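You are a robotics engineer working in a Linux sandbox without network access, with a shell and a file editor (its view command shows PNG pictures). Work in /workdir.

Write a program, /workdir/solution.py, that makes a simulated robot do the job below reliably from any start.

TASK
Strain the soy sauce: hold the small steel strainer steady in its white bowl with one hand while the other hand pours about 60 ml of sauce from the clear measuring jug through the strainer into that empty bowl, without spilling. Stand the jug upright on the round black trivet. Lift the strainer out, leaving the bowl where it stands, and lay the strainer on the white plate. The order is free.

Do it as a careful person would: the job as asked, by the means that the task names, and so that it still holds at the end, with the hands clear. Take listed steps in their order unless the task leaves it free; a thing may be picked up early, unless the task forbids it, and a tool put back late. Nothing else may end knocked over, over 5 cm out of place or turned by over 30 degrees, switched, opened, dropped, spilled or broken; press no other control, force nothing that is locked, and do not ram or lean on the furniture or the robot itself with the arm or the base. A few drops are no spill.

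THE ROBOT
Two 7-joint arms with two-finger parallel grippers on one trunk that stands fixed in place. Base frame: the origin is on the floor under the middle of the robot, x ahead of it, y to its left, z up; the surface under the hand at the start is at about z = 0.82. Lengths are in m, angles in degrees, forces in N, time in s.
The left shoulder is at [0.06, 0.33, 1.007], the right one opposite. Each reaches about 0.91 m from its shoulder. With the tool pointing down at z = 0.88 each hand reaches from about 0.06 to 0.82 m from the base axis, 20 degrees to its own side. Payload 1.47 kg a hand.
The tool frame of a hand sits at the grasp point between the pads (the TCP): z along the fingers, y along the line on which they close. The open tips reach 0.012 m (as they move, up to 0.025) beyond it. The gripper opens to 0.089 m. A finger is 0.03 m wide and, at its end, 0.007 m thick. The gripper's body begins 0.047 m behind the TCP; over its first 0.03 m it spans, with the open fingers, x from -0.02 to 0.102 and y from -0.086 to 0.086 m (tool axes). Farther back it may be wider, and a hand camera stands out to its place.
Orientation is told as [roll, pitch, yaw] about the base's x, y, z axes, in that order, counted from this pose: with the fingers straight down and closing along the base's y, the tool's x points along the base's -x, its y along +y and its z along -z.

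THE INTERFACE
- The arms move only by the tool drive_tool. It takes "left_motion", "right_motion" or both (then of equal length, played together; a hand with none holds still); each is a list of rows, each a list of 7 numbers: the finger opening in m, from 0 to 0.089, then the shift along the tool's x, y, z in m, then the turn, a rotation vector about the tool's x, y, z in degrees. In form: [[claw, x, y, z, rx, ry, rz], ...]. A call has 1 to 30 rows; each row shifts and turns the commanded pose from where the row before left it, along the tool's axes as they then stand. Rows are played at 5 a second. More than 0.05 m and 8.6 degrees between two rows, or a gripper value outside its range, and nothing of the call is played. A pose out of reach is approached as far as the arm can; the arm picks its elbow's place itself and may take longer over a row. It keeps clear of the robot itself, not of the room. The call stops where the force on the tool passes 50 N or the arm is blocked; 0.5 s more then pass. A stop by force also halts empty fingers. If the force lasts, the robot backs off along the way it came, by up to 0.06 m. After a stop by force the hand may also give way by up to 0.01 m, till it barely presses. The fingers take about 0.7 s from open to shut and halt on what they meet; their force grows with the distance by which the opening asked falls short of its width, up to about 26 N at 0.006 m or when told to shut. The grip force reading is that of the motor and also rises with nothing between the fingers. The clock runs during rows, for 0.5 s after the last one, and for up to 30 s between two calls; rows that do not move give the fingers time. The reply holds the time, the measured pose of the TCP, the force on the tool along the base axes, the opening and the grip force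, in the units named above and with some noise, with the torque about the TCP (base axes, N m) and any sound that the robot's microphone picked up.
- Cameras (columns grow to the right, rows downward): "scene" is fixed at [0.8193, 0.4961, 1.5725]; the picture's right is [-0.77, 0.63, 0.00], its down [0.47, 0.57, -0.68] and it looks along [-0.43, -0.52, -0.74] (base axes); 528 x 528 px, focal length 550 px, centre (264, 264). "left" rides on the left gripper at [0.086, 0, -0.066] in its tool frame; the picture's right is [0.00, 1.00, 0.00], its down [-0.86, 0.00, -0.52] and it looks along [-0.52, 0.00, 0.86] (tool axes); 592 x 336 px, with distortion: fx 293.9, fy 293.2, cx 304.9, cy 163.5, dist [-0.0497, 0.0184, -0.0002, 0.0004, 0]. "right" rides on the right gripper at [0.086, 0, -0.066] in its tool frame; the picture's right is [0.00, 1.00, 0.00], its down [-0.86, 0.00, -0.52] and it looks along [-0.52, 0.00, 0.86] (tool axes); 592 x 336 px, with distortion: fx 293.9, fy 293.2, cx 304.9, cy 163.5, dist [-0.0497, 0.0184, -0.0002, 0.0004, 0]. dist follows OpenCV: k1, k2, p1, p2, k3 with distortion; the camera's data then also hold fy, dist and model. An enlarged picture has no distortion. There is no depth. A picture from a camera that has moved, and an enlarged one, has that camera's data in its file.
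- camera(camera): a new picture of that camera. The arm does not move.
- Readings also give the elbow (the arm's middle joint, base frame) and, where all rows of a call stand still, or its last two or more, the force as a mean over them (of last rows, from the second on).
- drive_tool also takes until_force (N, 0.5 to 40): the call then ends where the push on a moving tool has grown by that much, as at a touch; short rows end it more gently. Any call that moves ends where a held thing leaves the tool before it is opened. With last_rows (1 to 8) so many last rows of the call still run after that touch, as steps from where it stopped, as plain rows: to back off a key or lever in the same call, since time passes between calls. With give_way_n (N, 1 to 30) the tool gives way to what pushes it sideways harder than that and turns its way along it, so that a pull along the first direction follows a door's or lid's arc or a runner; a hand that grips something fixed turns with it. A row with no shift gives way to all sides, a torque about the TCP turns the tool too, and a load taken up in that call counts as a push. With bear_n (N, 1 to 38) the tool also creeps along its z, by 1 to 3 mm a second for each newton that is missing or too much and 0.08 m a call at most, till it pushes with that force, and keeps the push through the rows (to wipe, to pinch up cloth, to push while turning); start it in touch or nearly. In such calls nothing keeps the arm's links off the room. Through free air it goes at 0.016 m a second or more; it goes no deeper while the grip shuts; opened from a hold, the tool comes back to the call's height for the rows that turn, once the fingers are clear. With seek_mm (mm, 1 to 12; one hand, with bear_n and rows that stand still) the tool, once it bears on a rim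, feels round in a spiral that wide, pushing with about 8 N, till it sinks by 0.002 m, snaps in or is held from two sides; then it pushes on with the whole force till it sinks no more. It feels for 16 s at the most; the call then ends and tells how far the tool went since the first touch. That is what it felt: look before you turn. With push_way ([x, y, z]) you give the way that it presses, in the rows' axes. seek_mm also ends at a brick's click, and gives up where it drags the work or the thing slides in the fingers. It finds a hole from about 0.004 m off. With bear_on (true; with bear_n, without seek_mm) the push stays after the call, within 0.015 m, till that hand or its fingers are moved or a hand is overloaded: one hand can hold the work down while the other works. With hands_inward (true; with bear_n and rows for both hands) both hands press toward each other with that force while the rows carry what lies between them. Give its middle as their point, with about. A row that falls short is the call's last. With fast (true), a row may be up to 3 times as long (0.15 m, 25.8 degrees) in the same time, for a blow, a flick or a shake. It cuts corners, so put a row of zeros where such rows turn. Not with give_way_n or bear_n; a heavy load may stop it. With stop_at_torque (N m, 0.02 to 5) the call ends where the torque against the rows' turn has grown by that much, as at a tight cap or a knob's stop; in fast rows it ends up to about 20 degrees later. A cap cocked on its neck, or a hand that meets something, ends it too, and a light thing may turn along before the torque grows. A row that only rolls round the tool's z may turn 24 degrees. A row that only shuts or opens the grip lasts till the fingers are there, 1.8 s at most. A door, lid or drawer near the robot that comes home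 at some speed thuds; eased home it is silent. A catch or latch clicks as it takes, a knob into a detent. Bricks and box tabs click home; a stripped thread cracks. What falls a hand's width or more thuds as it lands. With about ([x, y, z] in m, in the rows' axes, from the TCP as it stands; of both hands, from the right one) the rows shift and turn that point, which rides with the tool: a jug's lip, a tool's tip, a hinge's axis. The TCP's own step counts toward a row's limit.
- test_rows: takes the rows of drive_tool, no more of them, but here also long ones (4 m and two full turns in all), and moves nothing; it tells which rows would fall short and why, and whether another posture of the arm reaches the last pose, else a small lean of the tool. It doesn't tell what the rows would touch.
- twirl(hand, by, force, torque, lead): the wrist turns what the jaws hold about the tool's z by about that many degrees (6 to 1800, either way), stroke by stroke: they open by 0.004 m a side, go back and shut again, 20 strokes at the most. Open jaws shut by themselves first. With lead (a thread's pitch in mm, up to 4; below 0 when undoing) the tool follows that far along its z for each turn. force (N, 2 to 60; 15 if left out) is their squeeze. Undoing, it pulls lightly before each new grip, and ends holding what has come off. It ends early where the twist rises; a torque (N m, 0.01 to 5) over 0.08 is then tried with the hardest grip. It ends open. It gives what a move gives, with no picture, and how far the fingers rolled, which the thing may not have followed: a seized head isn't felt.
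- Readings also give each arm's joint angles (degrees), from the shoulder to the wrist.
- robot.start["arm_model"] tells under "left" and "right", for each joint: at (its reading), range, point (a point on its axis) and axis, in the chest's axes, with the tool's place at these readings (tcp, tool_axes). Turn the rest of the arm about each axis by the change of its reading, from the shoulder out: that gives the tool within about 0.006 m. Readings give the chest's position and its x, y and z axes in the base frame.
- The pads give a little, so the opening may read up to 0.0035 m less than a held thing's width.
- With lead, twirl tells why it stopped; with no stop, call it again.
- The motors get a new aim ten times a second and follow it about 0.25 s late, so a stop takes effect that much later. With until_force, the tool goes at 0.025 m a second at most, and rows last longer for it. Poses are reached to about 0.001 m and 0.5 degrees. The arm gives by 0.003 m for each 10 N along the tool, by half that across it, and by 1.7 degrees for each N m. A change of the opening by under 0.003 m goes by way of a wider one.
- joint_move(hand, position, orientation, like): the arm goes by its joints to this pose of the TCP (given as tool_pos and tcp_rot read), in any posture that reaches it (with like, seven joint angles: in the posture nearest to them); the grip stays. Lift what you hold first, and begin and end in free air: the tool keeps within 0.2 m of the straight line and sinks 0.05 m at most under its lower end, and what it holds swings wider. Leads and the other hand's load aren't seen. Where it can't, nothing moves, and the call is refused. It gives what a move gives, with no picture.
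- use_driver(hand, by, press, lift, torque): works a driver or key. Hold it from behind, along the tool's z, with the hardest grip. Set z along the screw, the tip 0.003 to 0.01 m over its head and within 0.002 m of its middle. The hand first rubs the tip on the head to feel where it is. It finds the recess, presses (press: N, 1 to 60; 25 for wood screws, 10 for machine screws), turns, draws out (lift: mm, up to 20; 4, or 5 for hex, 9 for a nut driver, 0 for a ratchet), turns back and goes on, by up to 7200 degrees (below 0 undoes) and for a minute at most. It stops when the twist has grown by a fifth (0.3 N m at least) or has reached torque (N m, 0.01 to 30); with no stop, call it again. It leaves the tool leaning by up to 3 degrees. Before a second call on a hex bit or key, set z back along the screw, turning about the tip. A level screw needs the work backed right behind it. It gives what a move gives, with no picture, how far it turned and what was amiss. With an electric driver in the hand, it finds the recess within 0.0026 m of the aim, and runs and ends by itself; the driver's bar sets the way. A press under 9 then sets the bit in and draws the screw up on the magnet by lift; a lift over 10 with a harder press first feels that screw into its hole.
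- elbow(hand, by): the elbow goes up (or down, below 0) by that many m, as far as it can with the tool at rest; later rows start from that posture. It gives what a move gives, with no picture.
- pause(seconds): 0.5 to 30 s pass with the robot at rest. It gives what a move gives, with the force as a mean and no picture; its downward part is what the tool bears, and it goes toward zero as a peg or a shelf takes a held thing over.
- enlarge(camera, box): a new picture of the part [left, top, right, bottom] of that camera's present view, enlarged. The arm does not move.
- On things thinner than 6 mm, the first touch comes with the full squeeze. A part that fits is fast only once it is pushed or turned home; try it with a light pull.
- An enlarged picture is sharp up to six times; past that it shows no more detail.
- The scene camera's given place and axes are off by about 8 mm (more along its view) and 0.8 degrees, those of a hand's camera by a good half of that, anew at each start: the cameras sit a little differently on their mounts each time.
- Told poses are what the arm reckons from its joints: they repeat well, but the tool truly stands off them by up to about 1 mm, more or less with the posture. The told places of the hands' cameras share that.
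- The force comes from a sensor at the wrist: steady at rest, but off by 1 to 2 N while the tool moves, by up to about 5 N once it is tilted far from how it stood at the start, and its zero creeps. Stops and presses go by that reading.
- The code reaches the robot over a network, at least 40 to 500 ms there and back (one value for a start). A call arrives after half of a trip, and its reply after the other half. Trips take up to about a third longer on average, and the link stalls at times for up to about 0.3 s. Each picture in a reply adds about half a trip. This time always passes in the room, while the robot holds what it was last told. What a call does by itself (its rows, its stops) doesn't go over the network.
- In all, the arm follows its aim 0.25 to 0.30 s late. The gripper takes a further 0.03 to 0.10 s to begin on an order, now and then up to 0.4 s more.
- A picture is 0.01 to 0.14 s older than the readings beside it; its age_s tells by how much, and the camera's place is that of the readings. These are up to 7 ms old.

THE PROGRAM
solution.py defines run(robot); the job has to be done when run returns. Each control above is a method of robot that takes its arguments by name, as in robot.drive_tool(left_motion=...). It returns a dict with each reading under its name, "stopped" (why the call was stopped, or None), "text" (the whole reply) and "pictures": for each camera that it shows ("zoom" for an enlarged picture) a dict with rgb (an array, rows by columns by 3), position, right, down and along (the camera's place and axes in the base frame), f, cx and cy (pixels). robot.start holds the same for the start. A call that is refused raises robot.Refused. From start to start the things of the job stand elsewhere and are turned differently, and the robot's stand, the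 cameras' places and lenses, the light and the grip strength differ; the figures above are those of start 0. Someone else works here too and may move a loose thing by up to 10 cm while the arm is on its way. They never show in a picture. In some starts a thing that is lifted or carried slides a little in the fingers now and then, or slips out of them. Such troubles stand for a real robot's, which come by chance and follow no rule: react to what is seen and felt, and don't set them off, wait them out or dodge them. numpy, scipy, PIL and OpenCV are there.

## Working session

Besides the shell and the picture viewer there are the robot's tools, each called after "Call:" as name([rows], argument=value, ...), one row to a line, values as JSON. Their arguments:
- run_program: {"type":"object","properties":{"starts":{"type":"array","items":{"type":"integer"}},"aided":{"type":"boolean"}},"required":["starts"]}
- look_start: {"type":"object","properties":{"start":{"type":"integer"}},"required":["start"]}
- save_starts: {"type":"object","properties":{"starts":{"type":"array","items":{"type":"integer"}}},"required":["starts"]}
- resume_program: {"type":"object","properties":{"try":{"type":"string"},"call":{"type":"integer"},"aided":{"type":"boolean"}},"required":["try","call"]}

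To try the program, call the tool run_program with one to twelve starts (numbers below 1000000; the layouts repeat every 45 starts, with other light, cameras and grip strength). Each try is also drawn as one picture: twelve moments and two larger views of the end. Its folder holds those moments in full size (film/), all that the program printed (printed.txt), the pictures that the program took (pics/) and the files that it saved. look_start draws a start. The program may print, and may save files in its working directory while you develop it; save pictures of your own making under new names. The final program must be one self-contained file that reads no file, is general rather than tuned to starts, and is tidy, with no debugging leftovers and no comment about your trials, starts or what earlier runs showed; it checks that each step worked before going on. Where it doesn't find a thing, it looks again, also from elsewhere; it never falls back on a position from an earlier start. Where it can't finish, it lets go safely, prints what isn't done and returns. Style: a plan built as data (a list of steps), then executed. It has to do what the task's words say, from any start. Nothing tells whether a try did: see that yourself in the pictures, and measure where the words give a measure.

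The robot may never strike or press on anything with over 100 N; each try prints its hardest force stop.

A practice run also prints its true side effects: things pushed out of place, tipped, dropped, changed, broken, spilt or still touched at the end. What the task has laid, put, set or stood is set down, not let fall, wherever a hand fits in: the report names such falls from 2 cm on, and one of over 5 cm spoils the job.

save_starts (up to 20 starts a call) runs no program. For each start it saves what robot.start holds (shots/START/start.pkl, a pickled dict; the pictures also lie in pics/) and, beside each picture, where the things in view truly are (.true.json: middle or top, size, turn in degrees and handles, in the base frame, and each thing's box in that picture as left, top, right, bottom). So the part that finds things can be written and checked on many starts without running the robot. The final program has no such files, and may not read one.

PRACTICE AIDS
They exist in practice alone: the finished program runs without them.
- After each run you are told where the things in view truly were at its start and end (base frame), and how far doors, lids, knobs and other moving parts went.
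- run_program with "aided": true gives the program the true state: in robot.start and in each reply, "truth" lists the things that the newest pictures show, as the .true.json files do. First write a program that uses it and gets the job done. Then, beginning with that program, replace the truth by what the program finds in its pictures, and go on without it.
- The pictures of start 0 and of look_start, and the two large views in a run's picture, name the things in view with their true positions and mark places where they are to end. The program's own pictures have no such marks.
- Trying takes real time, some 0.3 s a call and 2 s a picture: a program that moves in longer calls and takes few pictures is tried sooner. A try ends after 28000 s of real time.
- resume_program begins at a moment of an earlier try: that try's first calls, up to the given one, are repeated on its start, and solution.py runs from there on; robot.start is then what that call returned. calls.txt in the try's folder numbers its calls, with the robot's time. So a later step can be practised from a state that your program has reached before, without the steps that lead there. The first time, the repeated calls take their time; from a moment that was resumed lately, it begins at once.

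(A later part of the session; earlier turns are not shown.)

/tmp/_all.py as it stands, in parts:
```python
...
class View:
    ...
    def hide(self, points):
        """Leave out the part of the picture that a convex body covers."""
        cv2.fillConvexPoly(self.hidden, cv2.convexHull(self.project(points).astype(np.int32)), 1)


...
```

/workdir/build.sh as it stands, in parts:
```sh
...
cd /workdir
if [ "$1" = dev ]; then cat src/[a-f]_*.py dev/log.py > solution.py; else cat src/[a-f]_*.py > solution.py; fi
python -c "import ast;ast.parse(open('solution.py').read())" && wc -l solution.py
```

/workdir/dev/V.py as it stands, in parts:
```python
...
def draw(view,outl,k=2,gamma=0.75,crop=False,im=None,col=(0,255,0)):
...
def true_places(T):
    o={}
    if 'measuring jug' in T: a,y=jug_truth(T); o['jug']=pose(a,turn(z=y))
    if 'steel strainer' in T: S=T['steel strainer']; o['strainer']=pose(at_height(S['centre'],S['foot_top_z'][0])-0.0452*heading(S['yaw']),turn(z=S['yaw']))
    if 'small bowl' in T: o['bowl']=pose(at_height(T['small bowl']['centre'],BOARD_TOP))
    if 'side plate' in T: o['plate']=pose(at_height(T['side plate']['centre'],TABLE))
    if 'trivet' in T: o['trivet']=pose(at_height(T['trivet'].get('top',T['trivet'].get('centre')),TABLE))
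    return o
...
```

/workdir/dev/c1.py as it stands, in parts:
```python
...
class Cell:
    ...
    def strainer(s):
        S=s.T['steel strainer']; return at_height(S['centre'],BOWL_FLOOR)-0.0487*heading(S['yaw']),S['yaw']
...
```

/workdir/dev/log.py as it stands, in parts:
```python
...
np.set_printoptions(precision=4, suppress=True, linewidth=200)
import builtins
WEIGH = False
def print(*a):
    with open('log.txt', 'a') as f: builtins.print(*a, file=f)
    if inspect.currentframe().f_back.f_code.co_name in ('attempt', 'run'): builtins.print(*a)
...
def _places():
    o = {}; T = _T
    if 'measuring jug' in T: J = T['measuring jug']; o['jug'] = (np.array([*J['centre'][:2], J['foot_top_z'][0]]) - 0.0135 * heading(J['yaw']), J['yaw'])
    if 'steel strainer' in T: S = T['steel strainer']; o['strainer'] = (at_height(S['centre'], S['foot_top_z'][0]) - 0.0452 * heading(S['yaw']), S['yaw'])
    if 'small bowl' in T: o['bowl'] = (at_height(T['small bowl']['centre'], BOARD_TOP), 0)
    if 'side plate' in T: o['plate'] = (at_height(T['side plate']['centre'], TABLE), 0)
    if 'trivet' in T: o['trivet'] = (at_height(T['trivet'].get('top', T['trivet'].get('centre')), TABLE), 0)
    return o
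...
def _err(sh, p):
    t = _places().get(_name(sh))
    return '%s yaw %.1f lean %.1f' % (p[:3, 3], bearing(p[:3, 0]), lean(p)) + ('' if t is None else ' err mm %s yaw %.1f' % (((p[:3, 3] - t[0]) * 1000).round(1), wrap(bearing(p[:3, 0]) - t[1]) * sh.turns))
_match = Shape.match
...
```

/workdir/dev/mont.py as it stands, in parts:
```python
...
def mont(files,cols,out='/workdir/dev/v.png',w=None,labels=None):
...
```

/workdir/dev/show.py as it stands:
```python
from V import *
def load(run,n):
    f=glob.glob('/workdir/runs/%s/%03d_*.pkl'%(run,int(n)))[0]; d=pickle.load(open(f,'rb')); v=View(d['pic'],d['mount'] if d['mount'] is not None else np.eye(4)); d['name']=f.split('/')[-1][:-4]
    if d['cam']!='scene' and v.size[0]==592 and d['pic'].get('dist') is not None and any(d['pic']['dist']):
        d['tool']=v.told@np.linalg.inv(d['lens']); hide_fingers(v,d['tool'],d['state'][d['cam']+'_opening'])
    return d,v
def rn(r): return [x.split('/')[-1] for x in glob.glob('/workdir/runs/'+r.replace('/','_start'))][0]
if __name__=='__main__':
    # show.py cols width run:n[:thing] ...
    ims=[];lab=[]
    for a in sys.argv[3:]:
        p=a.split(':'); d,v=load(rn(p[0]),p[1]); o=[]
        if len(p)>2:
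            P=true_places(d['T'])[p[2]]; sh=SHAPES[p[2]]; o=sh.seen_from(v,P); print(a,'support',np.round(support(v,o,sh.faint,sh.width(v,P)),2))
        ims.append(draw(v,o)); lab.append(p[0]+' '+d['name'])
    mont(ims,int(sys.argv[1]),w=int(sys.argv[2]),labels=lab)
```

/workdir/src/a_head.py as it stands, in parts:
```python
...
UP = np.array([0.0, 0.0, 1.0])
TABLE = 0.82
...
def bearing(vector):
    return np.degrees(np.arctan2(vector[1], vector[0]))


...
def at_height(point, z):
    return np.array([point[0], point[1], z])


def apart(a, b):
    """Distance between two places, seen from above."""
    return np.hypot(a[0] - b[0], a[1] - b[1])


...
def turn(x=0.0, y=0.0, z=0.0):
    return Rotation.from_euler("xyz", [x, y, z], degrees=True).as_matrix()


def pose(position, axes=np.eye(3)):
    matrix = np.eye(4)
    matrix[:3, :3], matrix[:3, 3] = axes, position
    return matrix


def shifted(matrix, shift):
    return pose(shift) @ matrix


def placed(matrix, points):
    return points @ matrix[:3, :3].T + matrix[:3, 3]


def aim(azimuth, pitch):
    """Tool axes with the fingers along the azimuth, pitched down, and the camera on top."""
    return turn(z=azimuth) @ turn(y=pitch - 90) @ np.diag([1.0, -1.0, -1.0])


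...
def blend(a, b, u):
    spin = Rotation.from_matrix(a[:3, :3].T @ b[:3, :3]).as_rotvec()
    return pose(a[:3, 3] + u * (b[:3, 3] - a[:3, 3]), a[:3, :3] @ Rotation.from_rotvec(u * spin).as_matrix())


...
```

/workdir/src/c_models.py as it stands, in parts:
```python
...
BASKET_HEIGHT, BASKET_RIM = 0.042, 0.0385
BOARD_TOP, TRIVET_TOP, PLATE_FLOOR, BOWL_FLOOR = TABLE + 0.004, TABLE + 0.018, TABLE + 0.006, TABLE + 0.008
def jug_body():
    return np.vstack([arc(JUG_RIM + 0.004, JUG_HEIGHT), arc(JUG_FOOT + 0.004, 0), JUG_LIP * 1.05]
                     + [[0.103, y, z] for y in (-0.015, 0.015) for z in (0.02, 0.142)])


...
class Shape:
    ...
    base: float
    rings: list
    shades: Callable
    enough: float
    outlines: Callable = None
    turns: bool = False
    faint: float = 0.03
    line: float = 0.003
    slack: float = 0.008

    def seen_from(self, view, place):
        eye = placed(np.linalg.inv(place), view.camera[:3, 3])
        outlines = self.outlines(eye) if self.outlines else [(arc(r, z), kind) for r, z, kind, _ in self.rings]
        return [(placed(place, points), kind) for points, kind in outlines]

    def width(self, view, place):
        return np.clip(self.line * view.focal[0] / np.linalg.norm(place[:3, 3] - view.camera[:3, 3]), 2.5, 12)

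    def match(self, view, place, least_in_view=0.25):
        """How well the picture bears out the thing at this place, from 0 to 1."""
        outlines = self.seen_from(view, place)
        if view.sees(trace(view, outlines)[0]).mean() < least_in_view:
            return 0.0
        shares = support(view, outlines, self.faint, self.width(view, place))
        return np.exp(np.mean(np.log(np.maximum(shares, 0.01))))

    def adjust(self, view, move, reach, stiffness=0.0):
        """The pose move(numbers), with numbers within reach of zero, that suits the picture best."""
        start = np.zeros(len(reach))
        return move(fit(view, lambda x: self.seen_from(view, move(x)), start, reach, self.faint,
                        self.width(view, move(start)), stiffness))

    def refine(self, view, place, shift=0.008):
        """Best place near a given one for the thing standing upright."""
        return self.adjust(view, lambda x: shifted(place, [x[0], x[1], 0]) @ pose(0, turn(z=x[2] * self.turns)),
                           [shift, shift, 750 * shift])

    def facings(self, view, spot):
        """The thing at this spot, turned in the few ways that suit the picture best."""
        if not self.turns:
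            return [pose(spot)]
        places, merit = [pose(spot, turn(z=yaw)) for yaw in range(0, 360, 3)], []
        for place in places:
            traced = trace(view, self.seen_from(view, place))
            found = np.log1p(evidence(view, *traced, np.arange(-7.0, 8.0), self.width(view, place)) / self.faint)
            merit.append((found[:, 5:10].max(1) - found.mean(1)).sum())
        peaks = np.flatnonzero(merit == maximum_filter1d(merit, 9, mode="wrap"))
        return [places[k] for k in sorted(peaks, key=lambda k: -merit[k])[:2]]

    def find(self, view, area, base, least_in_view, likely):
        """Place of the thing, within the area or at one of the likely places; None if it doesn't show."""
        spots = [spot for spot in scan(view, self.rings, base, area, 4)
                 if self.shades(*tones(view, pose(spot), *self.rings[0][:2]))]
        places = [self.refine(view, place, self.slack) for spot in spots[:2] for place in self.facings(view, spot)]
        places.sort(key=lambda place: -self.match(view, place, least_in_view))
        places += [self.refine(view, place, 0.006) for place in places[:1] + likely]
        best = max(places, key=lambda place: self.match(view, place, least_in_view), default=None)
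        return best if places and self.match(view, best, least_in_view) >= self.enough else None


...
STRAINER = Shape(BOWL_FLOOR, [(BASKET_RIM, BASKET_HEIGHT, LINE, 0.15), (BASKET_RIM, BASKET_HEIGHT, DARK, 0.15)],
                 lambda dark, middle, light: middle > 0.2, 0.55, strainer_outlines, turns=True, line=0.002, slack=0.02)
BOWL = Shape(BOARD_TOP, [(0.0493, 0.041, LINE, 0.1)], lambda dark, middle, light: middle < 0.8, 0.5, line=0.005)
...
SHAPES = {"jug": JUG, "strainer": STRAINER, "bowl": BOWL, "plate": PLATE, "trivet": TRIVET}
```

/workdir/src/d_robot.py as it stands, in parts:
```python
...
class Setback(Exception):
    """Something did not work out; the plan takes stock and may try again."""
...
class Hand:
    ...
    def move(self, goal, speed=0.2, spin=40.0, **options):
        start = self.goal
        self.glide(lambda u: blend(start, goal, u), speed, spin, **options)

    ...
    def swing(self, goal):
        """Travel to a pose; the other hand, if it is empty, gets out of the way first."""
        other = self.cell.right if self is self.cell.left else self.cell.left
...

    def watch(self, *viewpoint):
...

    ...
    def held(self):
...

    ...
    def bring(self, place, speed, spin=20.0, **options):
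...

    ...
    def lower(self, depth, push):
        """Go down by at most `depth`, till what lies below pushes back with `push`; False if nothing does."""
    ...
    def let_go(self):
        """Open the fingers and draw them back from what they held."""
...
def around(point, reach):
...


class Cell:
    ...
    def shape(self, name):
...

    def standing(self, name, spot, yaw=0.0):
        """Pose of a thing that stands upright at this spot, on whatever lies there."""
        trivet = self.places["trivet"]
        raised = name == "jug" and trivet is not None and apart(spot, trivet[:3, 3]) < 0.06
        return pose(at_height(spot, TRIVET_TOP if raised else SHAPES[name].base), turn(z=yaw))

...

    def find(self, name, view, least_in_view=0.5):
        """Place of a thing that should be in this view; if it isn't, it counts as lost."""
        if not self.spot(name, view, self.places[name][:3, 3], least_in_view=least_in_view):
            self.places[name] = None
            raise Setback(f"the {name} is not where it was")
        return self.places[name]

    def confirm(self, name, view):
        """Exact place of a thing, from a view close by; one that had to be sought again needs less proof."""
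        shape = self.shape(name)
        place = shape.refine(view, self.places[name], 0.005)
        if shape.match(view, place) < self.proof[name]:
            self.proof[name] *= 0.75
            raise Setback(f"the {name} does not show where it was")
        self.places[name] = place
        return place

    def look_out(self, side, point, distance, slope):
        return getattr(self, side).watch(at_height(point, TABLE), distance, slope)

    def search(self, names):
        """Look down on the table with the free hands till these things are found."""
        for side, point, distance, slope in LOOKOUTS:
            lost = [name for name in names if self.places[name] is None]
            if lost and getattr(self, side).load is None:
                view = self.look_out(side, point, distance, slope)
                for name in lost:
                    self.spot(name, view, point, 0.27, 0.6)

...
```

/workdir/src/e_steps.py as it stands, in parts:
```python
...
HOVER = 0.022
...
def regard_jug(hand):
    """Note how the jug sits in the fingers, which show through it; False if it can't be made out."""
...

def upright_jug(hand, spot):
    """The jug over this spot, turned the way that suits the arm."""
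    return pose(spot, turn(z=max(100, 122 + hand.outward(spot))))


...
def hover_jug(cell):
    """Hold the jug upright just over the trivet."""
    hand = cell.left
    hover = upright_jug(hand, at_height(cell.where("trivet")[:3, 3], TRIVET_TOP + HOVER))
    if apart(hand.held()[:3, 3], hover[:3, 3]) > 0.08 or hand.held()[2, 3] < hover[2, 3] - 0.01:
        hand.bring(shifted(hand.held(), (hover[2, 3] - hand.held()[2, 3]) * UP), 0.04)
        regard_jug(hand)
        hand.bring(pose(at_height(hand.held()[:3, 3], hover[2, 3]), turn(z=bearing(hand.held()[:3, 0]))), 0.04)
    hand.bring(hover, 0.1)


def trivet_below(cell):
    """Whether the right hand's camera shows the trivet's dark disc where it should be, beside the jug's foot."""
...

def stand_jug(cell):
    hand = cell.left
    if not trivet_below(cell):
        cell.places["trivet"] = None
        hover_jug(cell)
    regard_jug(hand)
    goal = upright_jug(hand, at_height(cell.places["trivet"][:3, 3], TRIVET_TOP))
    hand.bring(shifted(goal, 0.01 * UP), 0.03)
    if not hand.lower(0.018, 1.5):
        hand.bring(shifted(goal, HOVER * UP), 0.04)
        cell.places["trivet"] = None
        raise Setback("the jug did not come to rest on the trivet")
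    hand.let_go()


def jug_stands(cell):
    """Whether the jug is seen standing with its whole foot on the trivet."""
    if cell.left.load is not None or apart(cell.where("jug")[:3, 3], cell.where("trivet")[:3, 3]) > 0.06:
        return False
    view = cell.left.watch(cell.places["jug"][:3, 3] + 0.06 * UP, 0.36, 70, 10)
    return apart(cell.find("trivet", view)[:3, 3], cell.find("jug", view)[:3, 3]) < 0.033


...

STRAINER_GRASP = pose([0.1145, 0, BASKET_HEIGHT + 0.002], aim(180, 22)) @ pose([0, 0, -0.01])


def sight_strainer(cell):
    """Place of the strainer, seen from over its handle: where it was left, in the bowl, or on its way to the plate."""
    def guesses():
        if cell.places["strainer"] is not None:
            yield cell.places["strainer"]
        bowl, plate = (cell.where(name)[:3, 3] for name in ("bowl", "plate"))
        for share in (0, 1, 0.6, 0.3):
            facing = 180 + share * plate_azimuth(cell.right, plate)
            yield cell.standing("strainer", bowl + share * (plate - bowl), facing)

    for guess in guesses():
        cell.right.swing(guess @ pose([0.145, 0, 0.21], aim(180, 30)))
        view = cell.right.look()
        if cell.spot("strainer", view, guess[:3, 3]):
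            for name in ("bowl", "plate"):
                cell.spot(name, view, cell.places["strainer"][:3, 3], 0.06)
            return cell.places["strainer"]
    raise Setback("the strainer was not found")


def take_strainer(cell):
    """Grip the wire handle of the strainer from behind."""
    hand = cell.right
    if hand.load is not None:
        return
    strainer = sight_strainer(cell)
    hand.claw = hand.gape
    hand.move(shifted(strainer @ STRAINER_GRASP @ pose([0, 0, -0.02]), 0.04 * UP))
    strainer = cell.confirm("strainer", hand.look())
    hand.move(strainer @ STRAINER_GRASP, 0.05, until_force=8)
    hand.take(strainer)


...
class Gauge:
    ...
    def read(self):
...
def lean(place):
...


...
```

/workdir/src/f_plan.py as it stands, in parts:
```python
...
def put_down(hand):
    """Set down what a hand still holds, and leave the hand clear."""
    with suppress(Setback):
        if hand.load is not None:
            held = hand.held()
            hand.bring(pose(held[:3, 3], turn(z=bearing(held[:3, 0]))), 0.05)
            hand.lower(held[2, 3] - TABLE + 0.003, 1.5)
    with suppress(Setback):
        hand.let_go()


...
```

```bash
cd /workdir; L(){ awk -v a=$2 -v b=$3 '{ if ($1+0>0) n=$1+0; if (n>=a && n<=b) print }' runs/$1/log.txt | cut -c1-170; }; echo 33; L 017_start33 102 122 | grep -v "match jug"; echo 34; L 017_start34 112 150 | grep -v "joint\[0\]"
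```

```text
33
102   r t=187.2 joint[0] hover_jug.hover_jug.where.search.look_out.swing.travel [ 0.5296 -0.0007  1.0925] [ 43  -6   1 121 -67  39  89] elb 1.30 F [-1.6, 0.1, 0.2] M [0.0
103_r_hover_jug.hover_jug.where.search.look_out
104   r t=189.9 joint[0] hover_jug.hover_jug.where.search.look_out.swing.travel [ 0.3831 -0.1512  1.1346] [ 43 -44  -1 138 -28  60  50] elb 1.26 F [-1.1, 0.5, 0.2] M [-0.
105_r_hover_jug.hover_jug.where.search.look_out
stand the jug on the trivet: the trivet was not found
106   r t=193.0 joint[0] hover_jug.hover_jug.where.search.look_out.swing.travel [ 0.3782 -0.3811  1.194 ] [-16 -55   0 136  10  64 -17] elb 1.22 F [-1.0, 0.5, 0.5] M [0.0
107_r_hover_jug.hover_jug.where.search.look_out
108   r t=197.0 joint[0] hover_jug.hover_jug.where.search.look_out.swing.travel [ 0.5295 -0.0002  1.0924] [ 44  -6   0 121 -67  39  89] elb 1.30 F [-1.6, 0.3, -0.3] M [0.
109_r_hover_jug.hover_jug.where.search.look_out
110   r t=199.7 joint[0] hover_jug.hover_jug.where.search.look_out.swing.travel [ 0.3833 -0.151   1.1342] [ 43 -44  -1 138 -28  60  50] elb 1.25 F [-1.0, 0.6, 0.6] M [-0.
111_r_hover_jug.hover_jug.where.search.look_out
stand the jug on the trivet: the trivet was not found
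112   r t=203.7 joint[0] hover_jug.hover_jug.where.search.look_out.swing.travel [ 0.3781 -0.3811  1.1938] [-16 -55   0 136  11  64 -17] elb 1.22 F [-0.8, 0.6, 0.4] M [-0.
113_r_hover_jug.hover_jug.where.search.look_out
114   r t=208.3 joint[0] hover_jug.hover_jug.where.search.look_out.swing.travel [ 0.5295 -0.001   1.0924] [ 45  -6  -1 121 -67  39  90] elb 1.30 F [-1.7, 0.2, -0.1] M [0.
115_r_hover_jug.hover_jug.where.search.look_out
116   r t=210.9 joint[0] hover_jug.hover_jug.where.search.look_out.swing.travel [ 0.3831 -0.1511  1.1344] [ 43 -44  -1 138 -28  60  50] elb 1.25 F [-1.1, 0.5, 0.5] M [-0.
117_r_hover_jug.hover_jug.where.search.look_out
stand the jug on the trivet: the trivet was not found
118   l t=212.9 drive[2] put_down.bring [0.5958 0.3109 0.9643] [  40   -2  -28  144 -139   50  156] elb 1.30 F [0.4, -1.1, -2.4] M [0.24, 0.11, 0.16] 0.0104  
119   l t=214.4 pause[0] put_down.lower.upthrust [0.5958 0.3109 0.9643] [  40   -2  -28  144 -139   50  156] elb 1.30 F [0.4, -1.0, -2.3] M [0.24, 0.12, 0.16] 0.0104  
120   l t=218.8 drive[30] put_down.lower.shift [0.5961 0.3102 0.9424] [  40    2  -28  144 -140   52  161] elb 1.30 F [0.7, -1.2, -1.3] M [0.1, 0.12, 0.18] 0.0104 stopped
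121   l t=220.3 pause[0] put_down.lower.upthrust [0.5954 0.3114 0.9423] [  40    2  -28  145 -140   52  161] elb 1.30 F [0.8, -1.0, -0.8] M [0.06, 0.09, 0.21] 0.0104  
122   l t=222.2 drive[16] put_down.lower.shift [0.5954 0.3109 0.9417] [  40    2  -28  145 -140   52  161] elb 1.30 F [0.6, -1.0, -1.2] M [0.11, 0.04, 0.23] 0.0104 stoppe
34
113   r t=165.7 drive[3] strainer_lies.sight_strainer.swing.travel [ 0.3815 -0.0825  1.038 ] [ 53  -1  13 120 -51  95 128] elb 1.30 F [0.2, -0.4, 0.1] M [0.03, 0.02, 0.04
114_r_strainer_lies.sight_strainer
        match strainer 0.49 [ 0.4572 -0.1968  0.828 ] yaw 133.2 lean 0.0 err mm [-0.5  1.3 17. ] yaw 2.2
116_r_strainer_lies.sight_strainer
        match strainer 0.36 [0.6517 0.1672 0.828 ] yaw -107.8 lean 0.0 err mm [194.1 365.3  17. ] yaw 121.2
118_r_strainer_lies.sight_strainer
        match strainer 0.37 [ 0.245  -0.3215  0.828 ] yaw 140.8 lean 0.0 err mm [-212.6 -123.4   17. ] yaw 9.8
120_r_strainer_lies.sight_strainer
        match strainer 0.53 [ 0.4555 -0.1946  0.828 ] yaw 134.6 lean 0.0 err mm [-2.2  3.5 17. ] yaw 3.6
122_r_strainer_lies.sight_strainer
        match strainer 0.52 [ 0.4576 -0.193   0.828 ] yaw 134.9 lean 0.0 err mm [-0.1  5.2 17. ] yaw 3.9
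lay the strainer on the plate: the strainer was not found
123   r t=178.0 drive[3] take_stock.let_go.rise.shift [0.4368 0.005  1.0704] [ 74   0  -9 116 -62  78 113] elb 1.30 F [0.1, 0.0, 0.3] M [0.02, 0.03, 0.0] 0.0551  
125_r_strainer_lies.sight_strainer
        match strainer 0.51 [ 0.457  -0.1975  0.828 ] yaw 132.9 lean 0.0 err mm [-0.7  0.6 17. ] yaw 1.9
127_r_strainer_lies.sight_strainer
        match strainer 0.46 [0.5759 0.1734 0.828 ] yaw 91.5 lean 0.0 err mm [118.2 371.5  17. ] yaw -39.5
129_r_strainer_lies.sight_strainer
        match strainer 0.42 [ 0.2354 -0.4003  0.828 ] yaw -156.1 lean 0.0 err mm [-222.2 -202.2   17. ] yaw 72.9
131_r_strainer_lies.sight_strainer
        match strainer 0.55 [ 0.4576 -0.1961  0.828 ] yaw 135.0 lean 0.0 err mm [-0.1  2.  17. ] yaw 4.0
133_r_strainer_lies.sight_strainer
        match strainer 0.28 [ 0.4458 -0.2054  0.828 ] yaw -16.7 lean 0.0 err mm [-11.8  -7.3  17. ] yaw -147.7
lay the strainer on the plate: the strainer was not found
134   r t=191.1 drive[3] take_stock.let_go.rise.shift [0.4367 0.0049 1.0701] [ 66   0  -1 116 -62  78 113] elb 1.30 F [0.2, -0.3, 0.6] M [0.05, 0.09, 0.03] 0.0551  
136_r_strainer_lies.sight_strainer
        match strainer 0.52 [ 0.4573 -0.1973  0.828 ] yaw 133.1 lean 0.0 err mm [-0.4  0.8 17. ] yaw 2.1
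138_r_strainer_lies.sight_strainer
        match strainer 0.40 [0.594  0.1637 0.828 ] yaw -77.1 lean 0.0 err mm [136.4 361.8  17. ] yaw 151.9
140_r_strainer_lies.sight_strainer
        match strainer 0.38 [ 0.2347 -0.4007  0.828 ] yaw -157.5 lean 0.0 err mm [-222.9 -202.6   17. ] yaw 71.5
142_r_strainer_lies.sight_strainer
        match strainer 0.57 [ 0.4571 -0.1961  0.828 ] yaw 134.7 lean 0.0 err mm [-0.5  2.  17. ] yaw 3.7
        match bowl 0.32 [ 0.4529 -0.2175  0.824 ] yaw 0.0 lean 0.0 err mm [-204.1 -272.5    0. ] yaw 0.0
        match plate 0.82 [ 0.3926 -0.232   0.82  ] yaw 0.0 lean 0.0 err mm [1.6 2.  0. ] yaw 0.0
143   r t=202.8 drive[3] take_strainer.take_strainer.sight_strainer.swing.travel [ 0.3544 -0.0937  1.0381] [ 79  -8  -8 127 -52  95 129] elb 1.30 F [0.4, -0.5, 0.2] M [0.
144_r_take_strainer.take_strainer.sight_strainer
        match strainer 0.59 [ 0.4562 -0.1964  0.828 ] yaw 134.3 lean 0.0 err mm [-1.4  1.7 17. ] yaw 3.3
        match bowl 0.35 [ 0.4563 -0.2153  0.824 ] yaw 0.0 lean 0.0 err mm [-200.7 -270.3    0. ] yaw 0.0
        match plate 0.80 [ 0.3925 -0.2318  0.82  ] yaw 0.0 lean 0.0 err mm [1.5 2.2 0. ] yaw 0.0
145   r t=205.7 drive[6] take_strainer.take_strainer [ 0.3572 -0.095   0.9227] [ 77   9  -6 132 -56  88 145] elb 1.29 F [0.4, -0.1, -0.1] M [0.01, 0.01, 0.02] 0.0551  
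146_r_take_strainer.take_strainer
        match strainer 0.40 [ 0.454  -0.1975  0.828 ] yaw 133.5 lean 0.0 err mm [-3.7  0.6 17. ] yaw 2.5
lay the strainer on the plate: the strainer does not show where it was
147   r t=207.9 drive[7] take_stock.let_go.rise.shift [ 0.3562 -0.0945  1.0701] [ 77  -6  -4 124 -57 102 128] elb 1.30 F [0.3, -0.2, 0.1] M [0.01, 0.01, 0.03] 0.0551  
148   r t=209.1 drive[3] strainer_lies.sight_strainer.swing.travel [ 0.355  -0.0932  1.0378] [ 75  -7  -5 127 -52  95 129] elb 1.30 F [0.5, -0.2, 0.5] M [0.06, 0.06, 0.01
149_r_strainer_lies.sight_strainer
        match strainer 0.58 [ 0.4562 -0.1966  0.828 ] yaw 134.0 lean 0.0 err mm [-1.5  1.5 17. ] yaw 3.0
        match bowl 0.33 [ 0.4563 -0.2148  0.824 ] yaw 0.0 lean 0.0 err mm [-200.7 -269.8    0. ] yaw 0.0
        match plate 0.82 [ 0.3928 -0.2314  0.82  ] yaw 0.0 lean 0.0 err mm [1.8 2.6 0. ] yaw 0.0
150   r t=211.6 drive[3] put_down.let_go.rise.shift [ 0.3544 -0.093   1.0695] [ 81  -9  -9 124 -52  99 126] elb 1.30 F [0.1, -0.3, 0.3] M [0.04, 0.03, 0.05] 0.0551  
About 63 ml are in the bowl.
Not done: lay the strainer on the plate.
```

```bash
cd /workdir/dev; ls ../runs/017_start33 | grep png | sed -n '/trivet_below/,$p' | head -8; grep -n -A12 trivet_below ../runs/017_start33/log.txt | cut -c1-150 | head -30; N=$(ls ../runs/017_start33 | grep trivet_below.png | cut -c1-3); python show.py 2 640 017/33:$N:trivet 017/33:103:trivet 017/34:114:strainer 017/34:146:strainer
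```

```text
091_r_stand_jug.trivet_below.png
095_r_stand_jug.hover_jug.hover_jug.where.search.look_out.png
097_r_stand_jug.hover_jug.hover_jug.where.search.look_out.png
099_r_stand_jug.hover_jug.hover_jug.where.search.look_out.png
101_r_hover_jug.hover_jug.where.search.look_out.png
103_r_hover_jug.hover_jug.where.search.look_out.png
105_r_hover_jug.hover_jug.where.search.look_out.png
107_r_hover_jug.hover_jug.where.search.look_out.png
160:091_r_stand_jug.trivet_below
161- 92   r t=167.1 drive[1] stand_jug.hover_jug.hover_jug.where.let_go.grip [ 0.5613 -0.0097  0.8757] [  46   18   -5  127 -128   41  152] elb 1.27 F
162- 93   r t=169.9 drive[9] stand_jug.hover_jug.hover_jug.where.let_go.rise.shift [ 0.5601 -0.0091  1.0703] [  44   -3   -5  124 -100   30  114] elb 
163- 94   r t=173.6 joint[0] stand_jug.hover_jug.hover_jug.where.search.look_out.swing.travel [ 0.3776 -0.3812  1.1941] [-16 -55   0 136  10  64 -17] 
164-095_r_stand_jug.hover_jug.hover_jug.where.search.look_out
165- 96   r t=177.6 joint[0] stand_jug.hover_jug.hover_jug.where.search.look_out.swing.travel [ 0.5298 -0.0011  1.0928] [ 45  -6  -1 121 -67  39  89] 
166-097_r_stand_jug.hover_jug.hover_jug.where.search.look_out
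167- 98   r t=180.2 joint[0] stand_jug.hover_jug.hover_jug.where.search.look_out.swing.travel [ 0.3822 -0.1511  1.1345] [ 43 -44  -1 138 -28  60  51] 
168-099_r_stand_jug.hover_jug.hover_jug.where.search.look_out
169-stand the jug on the trivet: the trivet was not found
170-100   r t=183.2 joint[0] hover_jug.hover_jug.where.search.look_out.swing.travel [ 0.3781 -0.3813  1.1944] [-16 -55   0 136  10  64 -17] elb 1.22 F
171-101_r_hover_jug.hover_jug.where.search.look_out
172-102   r t=187.2 joint[0] hover_jug.hover_jug.where.search.look_out.swing.travel [ 0.5296 -0.0007  1.0925] [ 43  -6   1 121 -67  39  89] elb 1.30 F
017/33:091:trivet support [0.32]
017/33:103:trivet support [0.35]
017/34:114:strainer support [0.32 0.02]
017/34:146:strainer support [0.22 0.02]
```

View /workdir/dev/v.png

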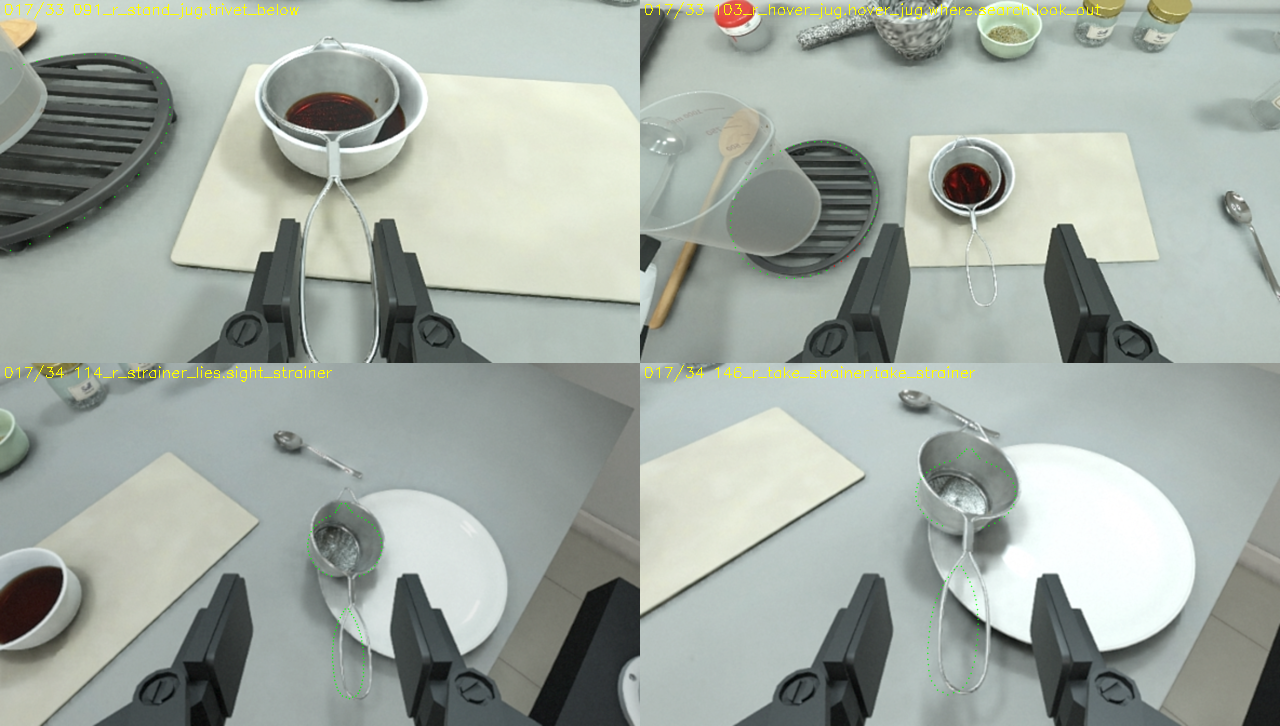

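```bash
cd /workdir; cp -r src src_bak_017; python - <<'E'
p='src/c_models.py'; s=open(p).read()
s=s.replace('''    slack: float = 0.008

''','''    slack: float = 0.008
    tips: tuple = ()

''')
s=s.replace('''    def facings(self, view, spot):''','''    def askew(self, view, place):
        """The place itself or, if that fits badly, one where the thing lies higher, lower or tipped onto its handle."""
        if self.match(view, place) >= self.enough:
            return place
        top = pose(self.rings[0][1] * UP)
        middle = (place @ top)[:3, 3]
        ray = (view.camera[:3, 3] - middle) / (view.camera[2, 3] - middle[2])
        starts = [pose(middle + rise * ray, turn(y=tip, z=bearing(place[:3, 0])))
                  for rise, tip in product((-0.01, 0, 0.012), self.tips)]
        fits = [self.adjust(view, lambda x: start @ pose(x[:3], turn(*x[3:])) @ np.linalg.inv(top),
                            [0.006, 0.006, 0.006, 6, 6, 5], 0.03) for start in starts]
        return max([place] + fits, key=lambda fitted: self.match(view, fitted) + 0.08 * (fitted is place))

    def facings(self, view, spot):''')
s=s.replace('''        best = max(places, key=lambda place: self.match(view, place, least_in_view), default=None)
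        return best if places and self.match(view, best, least_in_view) >= self.enough else None
''','''        if not places:
            return None
        best = self.askew(view, max(places, key=lambda place: self.match(view, place, least_in_view)))
        return best if self.match(view, best, least_in_view) >= self.enough else None
''')
s=s.replace('''                 lambda dark, middle, light: middle > 0.2, 0.55, strainer_outlines, turns=True, line=0.002, slack=0.02)''',
'''                 lambda dark, middle, light: middle > 0.2, 0.55, strainer_outlines, turns=True, line=0.002, slack=0.02,
                 tips=(0, 11, 22))''')
s=s.replace('''        return np.exp(np.mean(np.log(np.maximum(shares, 0.01))))''','''        return np.exp(np.mean(np.log(np.maximum(shares or [0], 0.01))))''')
open(p,'w').write(s)

p='src/d_robot.py'; s=open(p).read()
old=s[s.index('    def standing(self, name, spot'):s.index('    def find(self, name, view')]
new='''    def standing(self, name, place):
        """Pose of a thing that stands upright at or below this place, on whatever lies there."""
        trivet = self.places["trivet"]
        raised = name == "jug" and trivet is not None and apart(place[:3, 3], trivet[:3, 3]) < 0.06
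        return upright(place, TRIVET_TOP if raised else SHAPES[name].base)

    def note(self, name, place):
        self.places[name] = self.standing(name, place)

    def spot(self, name, view, near, reach=0.14, least_in_view=0.5):
        """Look for a thing in a view, within reach of a place, and note it if it is there."""
        known = self.places[name]
        likely = [self.standing(name, known)] if known is not None and apart(known[:3, 3], near) < reach else []
        base = self.standing(name, pose(near))[2, 3]
        place = self.shape(name).find(view, around(near, reach), base, least_in_view, likely)
        if place is not None:
            self.places[name] = place
        return place is not None

'''
s=s.replace(old,new)
s=s.replace("place = shape.refine(view, self.places[name], 0.005)","place = shape.askew(view, shape.refine(view, self.places[name], 0.005))")
s=s.replace('''        return getattr(self, side).watch(at_height(point, TABLE), distance, slope)
''','''        view = getattr(self, side).watch(at_height(point, TABLE), distance, slope)
        if self.left.load is not None:
            view.hide(placed(self.left.held(), jug_body()))
        return view
''')
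s=s.replace("self.spot(name, view, point, 0.27, 0.6)","self.spot(name, view, at_height(point, TABLE), 0.27, 0.6)")
open(p,'w').write(s)

p='src/a_head.py'; s=open(p).read()
s=s.replace('''def placed(matrix, points):''','''def upright(matrix, z):
    """The pose made level, at this height."""
    return pose(at_height(matrix[:3, 3], z), turn(z=bearing(matrix[:3, 0])))


def placed(matrix, points):''')
open(p,'w').write(s)

p='src/e_steps.py'; s=open(p).read()
s=s.replace("hand.bring(pose(at_height(hand.held()[:3, 3], hover[2, 3]), turn(z=bearing(hand.held()[:3, 0]))), 0.04)","hand.bring(upright(hand.held(), hover[2, 3]), 0.04)")
old=s[s.index('def stand_jug(cell):'):s.index('def jug_stands(')]
new='''def lose_trivet(cell):
    """Take the jug some way back toward where it stood, so that the trivet can be sought."""
    cell.places["trivet"] = None
    hover, home = (upright(place, TRIVET_TOP + HOVER) for place in (cell.left.held(), cell.places["jug"]))
    cell.left.bring(hover, 0.04)
    cell.left.bring(blend(hover, home, 0.7), 0.1)


def stand_jug(cell):
    """Lower the jug till the trivet bears it, and let go."""
    hand = cell.left
    if not trivet_below(cell):
        lose_trivet(cell)
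        hover_jug(cell)
    regard_jug(hand)
    hand.bring(jug_over(hand, at_height(cell.places["trivet"][:3, 3], TRIVET_TOP + 0.01)), 0.03)
    if not hand.lower(0.018, 1.5):
        lose_trivet(cell)
        raise Setback("the jug did not come to rest on the trivet")
    hand.let_go()


'''
s=s.replace(old,new).replace('upright_jug','jug_over')
s=s.replace('''STRAINER_GRASP = pose([0.1145, 0, BASKET_HEIGHT + 0.002], aim(180, 22)) @ pose([0, 0, -0.01])

''','''def strainer_grasp(strainer):
    """Pose of the tool at the strainer's handle: from behind, and more steeply where the handle lies low."""
    handle = placed(strainer, np.array([0.1145, 0, BASKET_HEIGHT + 0.002]))
    axes = aim(bearing(-strainer[:3, 0]), np.interp(handle[2] - TABLE, [0.02, 0.04], [65, 22]))
    return pose(at_height(handle, max(handle[2], TABLE + 0.019)), axes) @ pose([0, 0, -0.01])

''')
s=s.replace('''            yield cell.places["strainer"]
''','''            yield cell.places["strainer"]
''').replace('''            yield cell.standing("strainer", bowl + share * (plate - bowl), facing)
''','''            yield pose(bowl + share * (plate - bowl), turn(z=facing))
''').replace("cell.right.swing(guess @ pose([0.145, 0, 0.21], aim(180, 30)))","cell.right.swing(upright(guess, BOWL_FLOOR) @ pose([0.145, 0, 0.21], aim(180, 30)))")
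s=s.replace("shifted(strainer @ STRAINER_GRASP @ pose([0, 0, -0.02]), 0.04 * UP)","shifted(strainer_grasp(strainer) @ pose([0, 0, -0.02]), 0.04 * UP)").replace("hand.move(strainer @ STRAINER_GRASP, 0.05","hand.move(strainer_grasp(strainer), 0.05")
open(p,'w').write(s)
p='src/f_plan.py'; s=open(p).read()
s=s.replace("hand.bring(pose(held[:3, 3], turn(z=bearing(held[:3, 0]))), 0.05)","hand.bring(upright(held, held[2, 3]), 0.05)")
open(p,'w').write(s)
p='dev/log.py'; s=open(p).read()
s=s.replace("import builtins\n","import builtins\nSTRAINER_GRASP = np.linalg.inv(pose(BOWL_FLOOR * UP)) @ strainer_grasp(pose(BOWL_FLOOR * UP))\n",1)
open(p,'w').write(s)
E
cd dev; cat > t13.py <<'E'
from show import *
ims=[]
for n in (114,116,118,120,122,127,129,131,133,138,140,144,146):
    d,v=load('017_start34',n); P=true_places(d['T'])['strainer']
    near=v.camera[:3,3]+v.camera[:3,2]*(v.camera[2,3]-0.85)/-v.camera[2,2]
    t=time.time(); p=replace(STRAINER,enough=0.55).find(v,around(near,0.16),BOWL_FLOOR,0.5,[])
    if p is None: print(n,None,'%.1fs'%(time.time()-t)); continue
    print(n,'%.2f'%STRAINER.match(v,p),p[:3,3],'lean %.1f'%lean(p),'yaw %.1f'%bearing(p[:3,0]),'handle',strainer_grasp(p)[:3,3],placed(p,np.array([0.1455,0,0.043])),'%.1fs'%(time.time()-t))
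    ims.append(draw(v,STRAINER.seen_from(v,p),crop=True))
print(d['T']['steel strainer'])
mont(ims,4,w=320)
E
python t13.py
```

```text
114 0.69 [ 0.4649 -0.199   0.8331] lean 16.0 yaw 134.9 handle [ 0.3717 -0.1112  0.8535] [ 0.355  -0.0944  0.8365] 1.3s
116 None 1.3s
118 None 1.3s
120 None 1.3s
122 None 1.3s
127 None 1.3s
129 None 1.2s
131 None 1.3s
133 None 1.2s
138 None 1.3s
140 None 1.2s
144 0.57 [ 0.456  -0.1968  0.828 ] lean 0.0 yaw 134.1 handle [ 0.3698 -0.1079  0.8757] [ 0.3547 -0.0923  0.871 ] 0.8s
146 0.61 [ 0.4597 -0.2012  0.8225] lean 4.3 yaw 133.1 handle [ 0.3725 -0.1098  0.8628] [ 0.3576 -0.0939  0.8554] 1.3s
{'name': 'steel strainer', 'centre': [0.428, -0.164, 0.855], 'size': [0.203, 0.081, 0.046], 'yaw': 131.0, 'tilt': 21, 'foot_top_z': [0.811, 0.898]}
```

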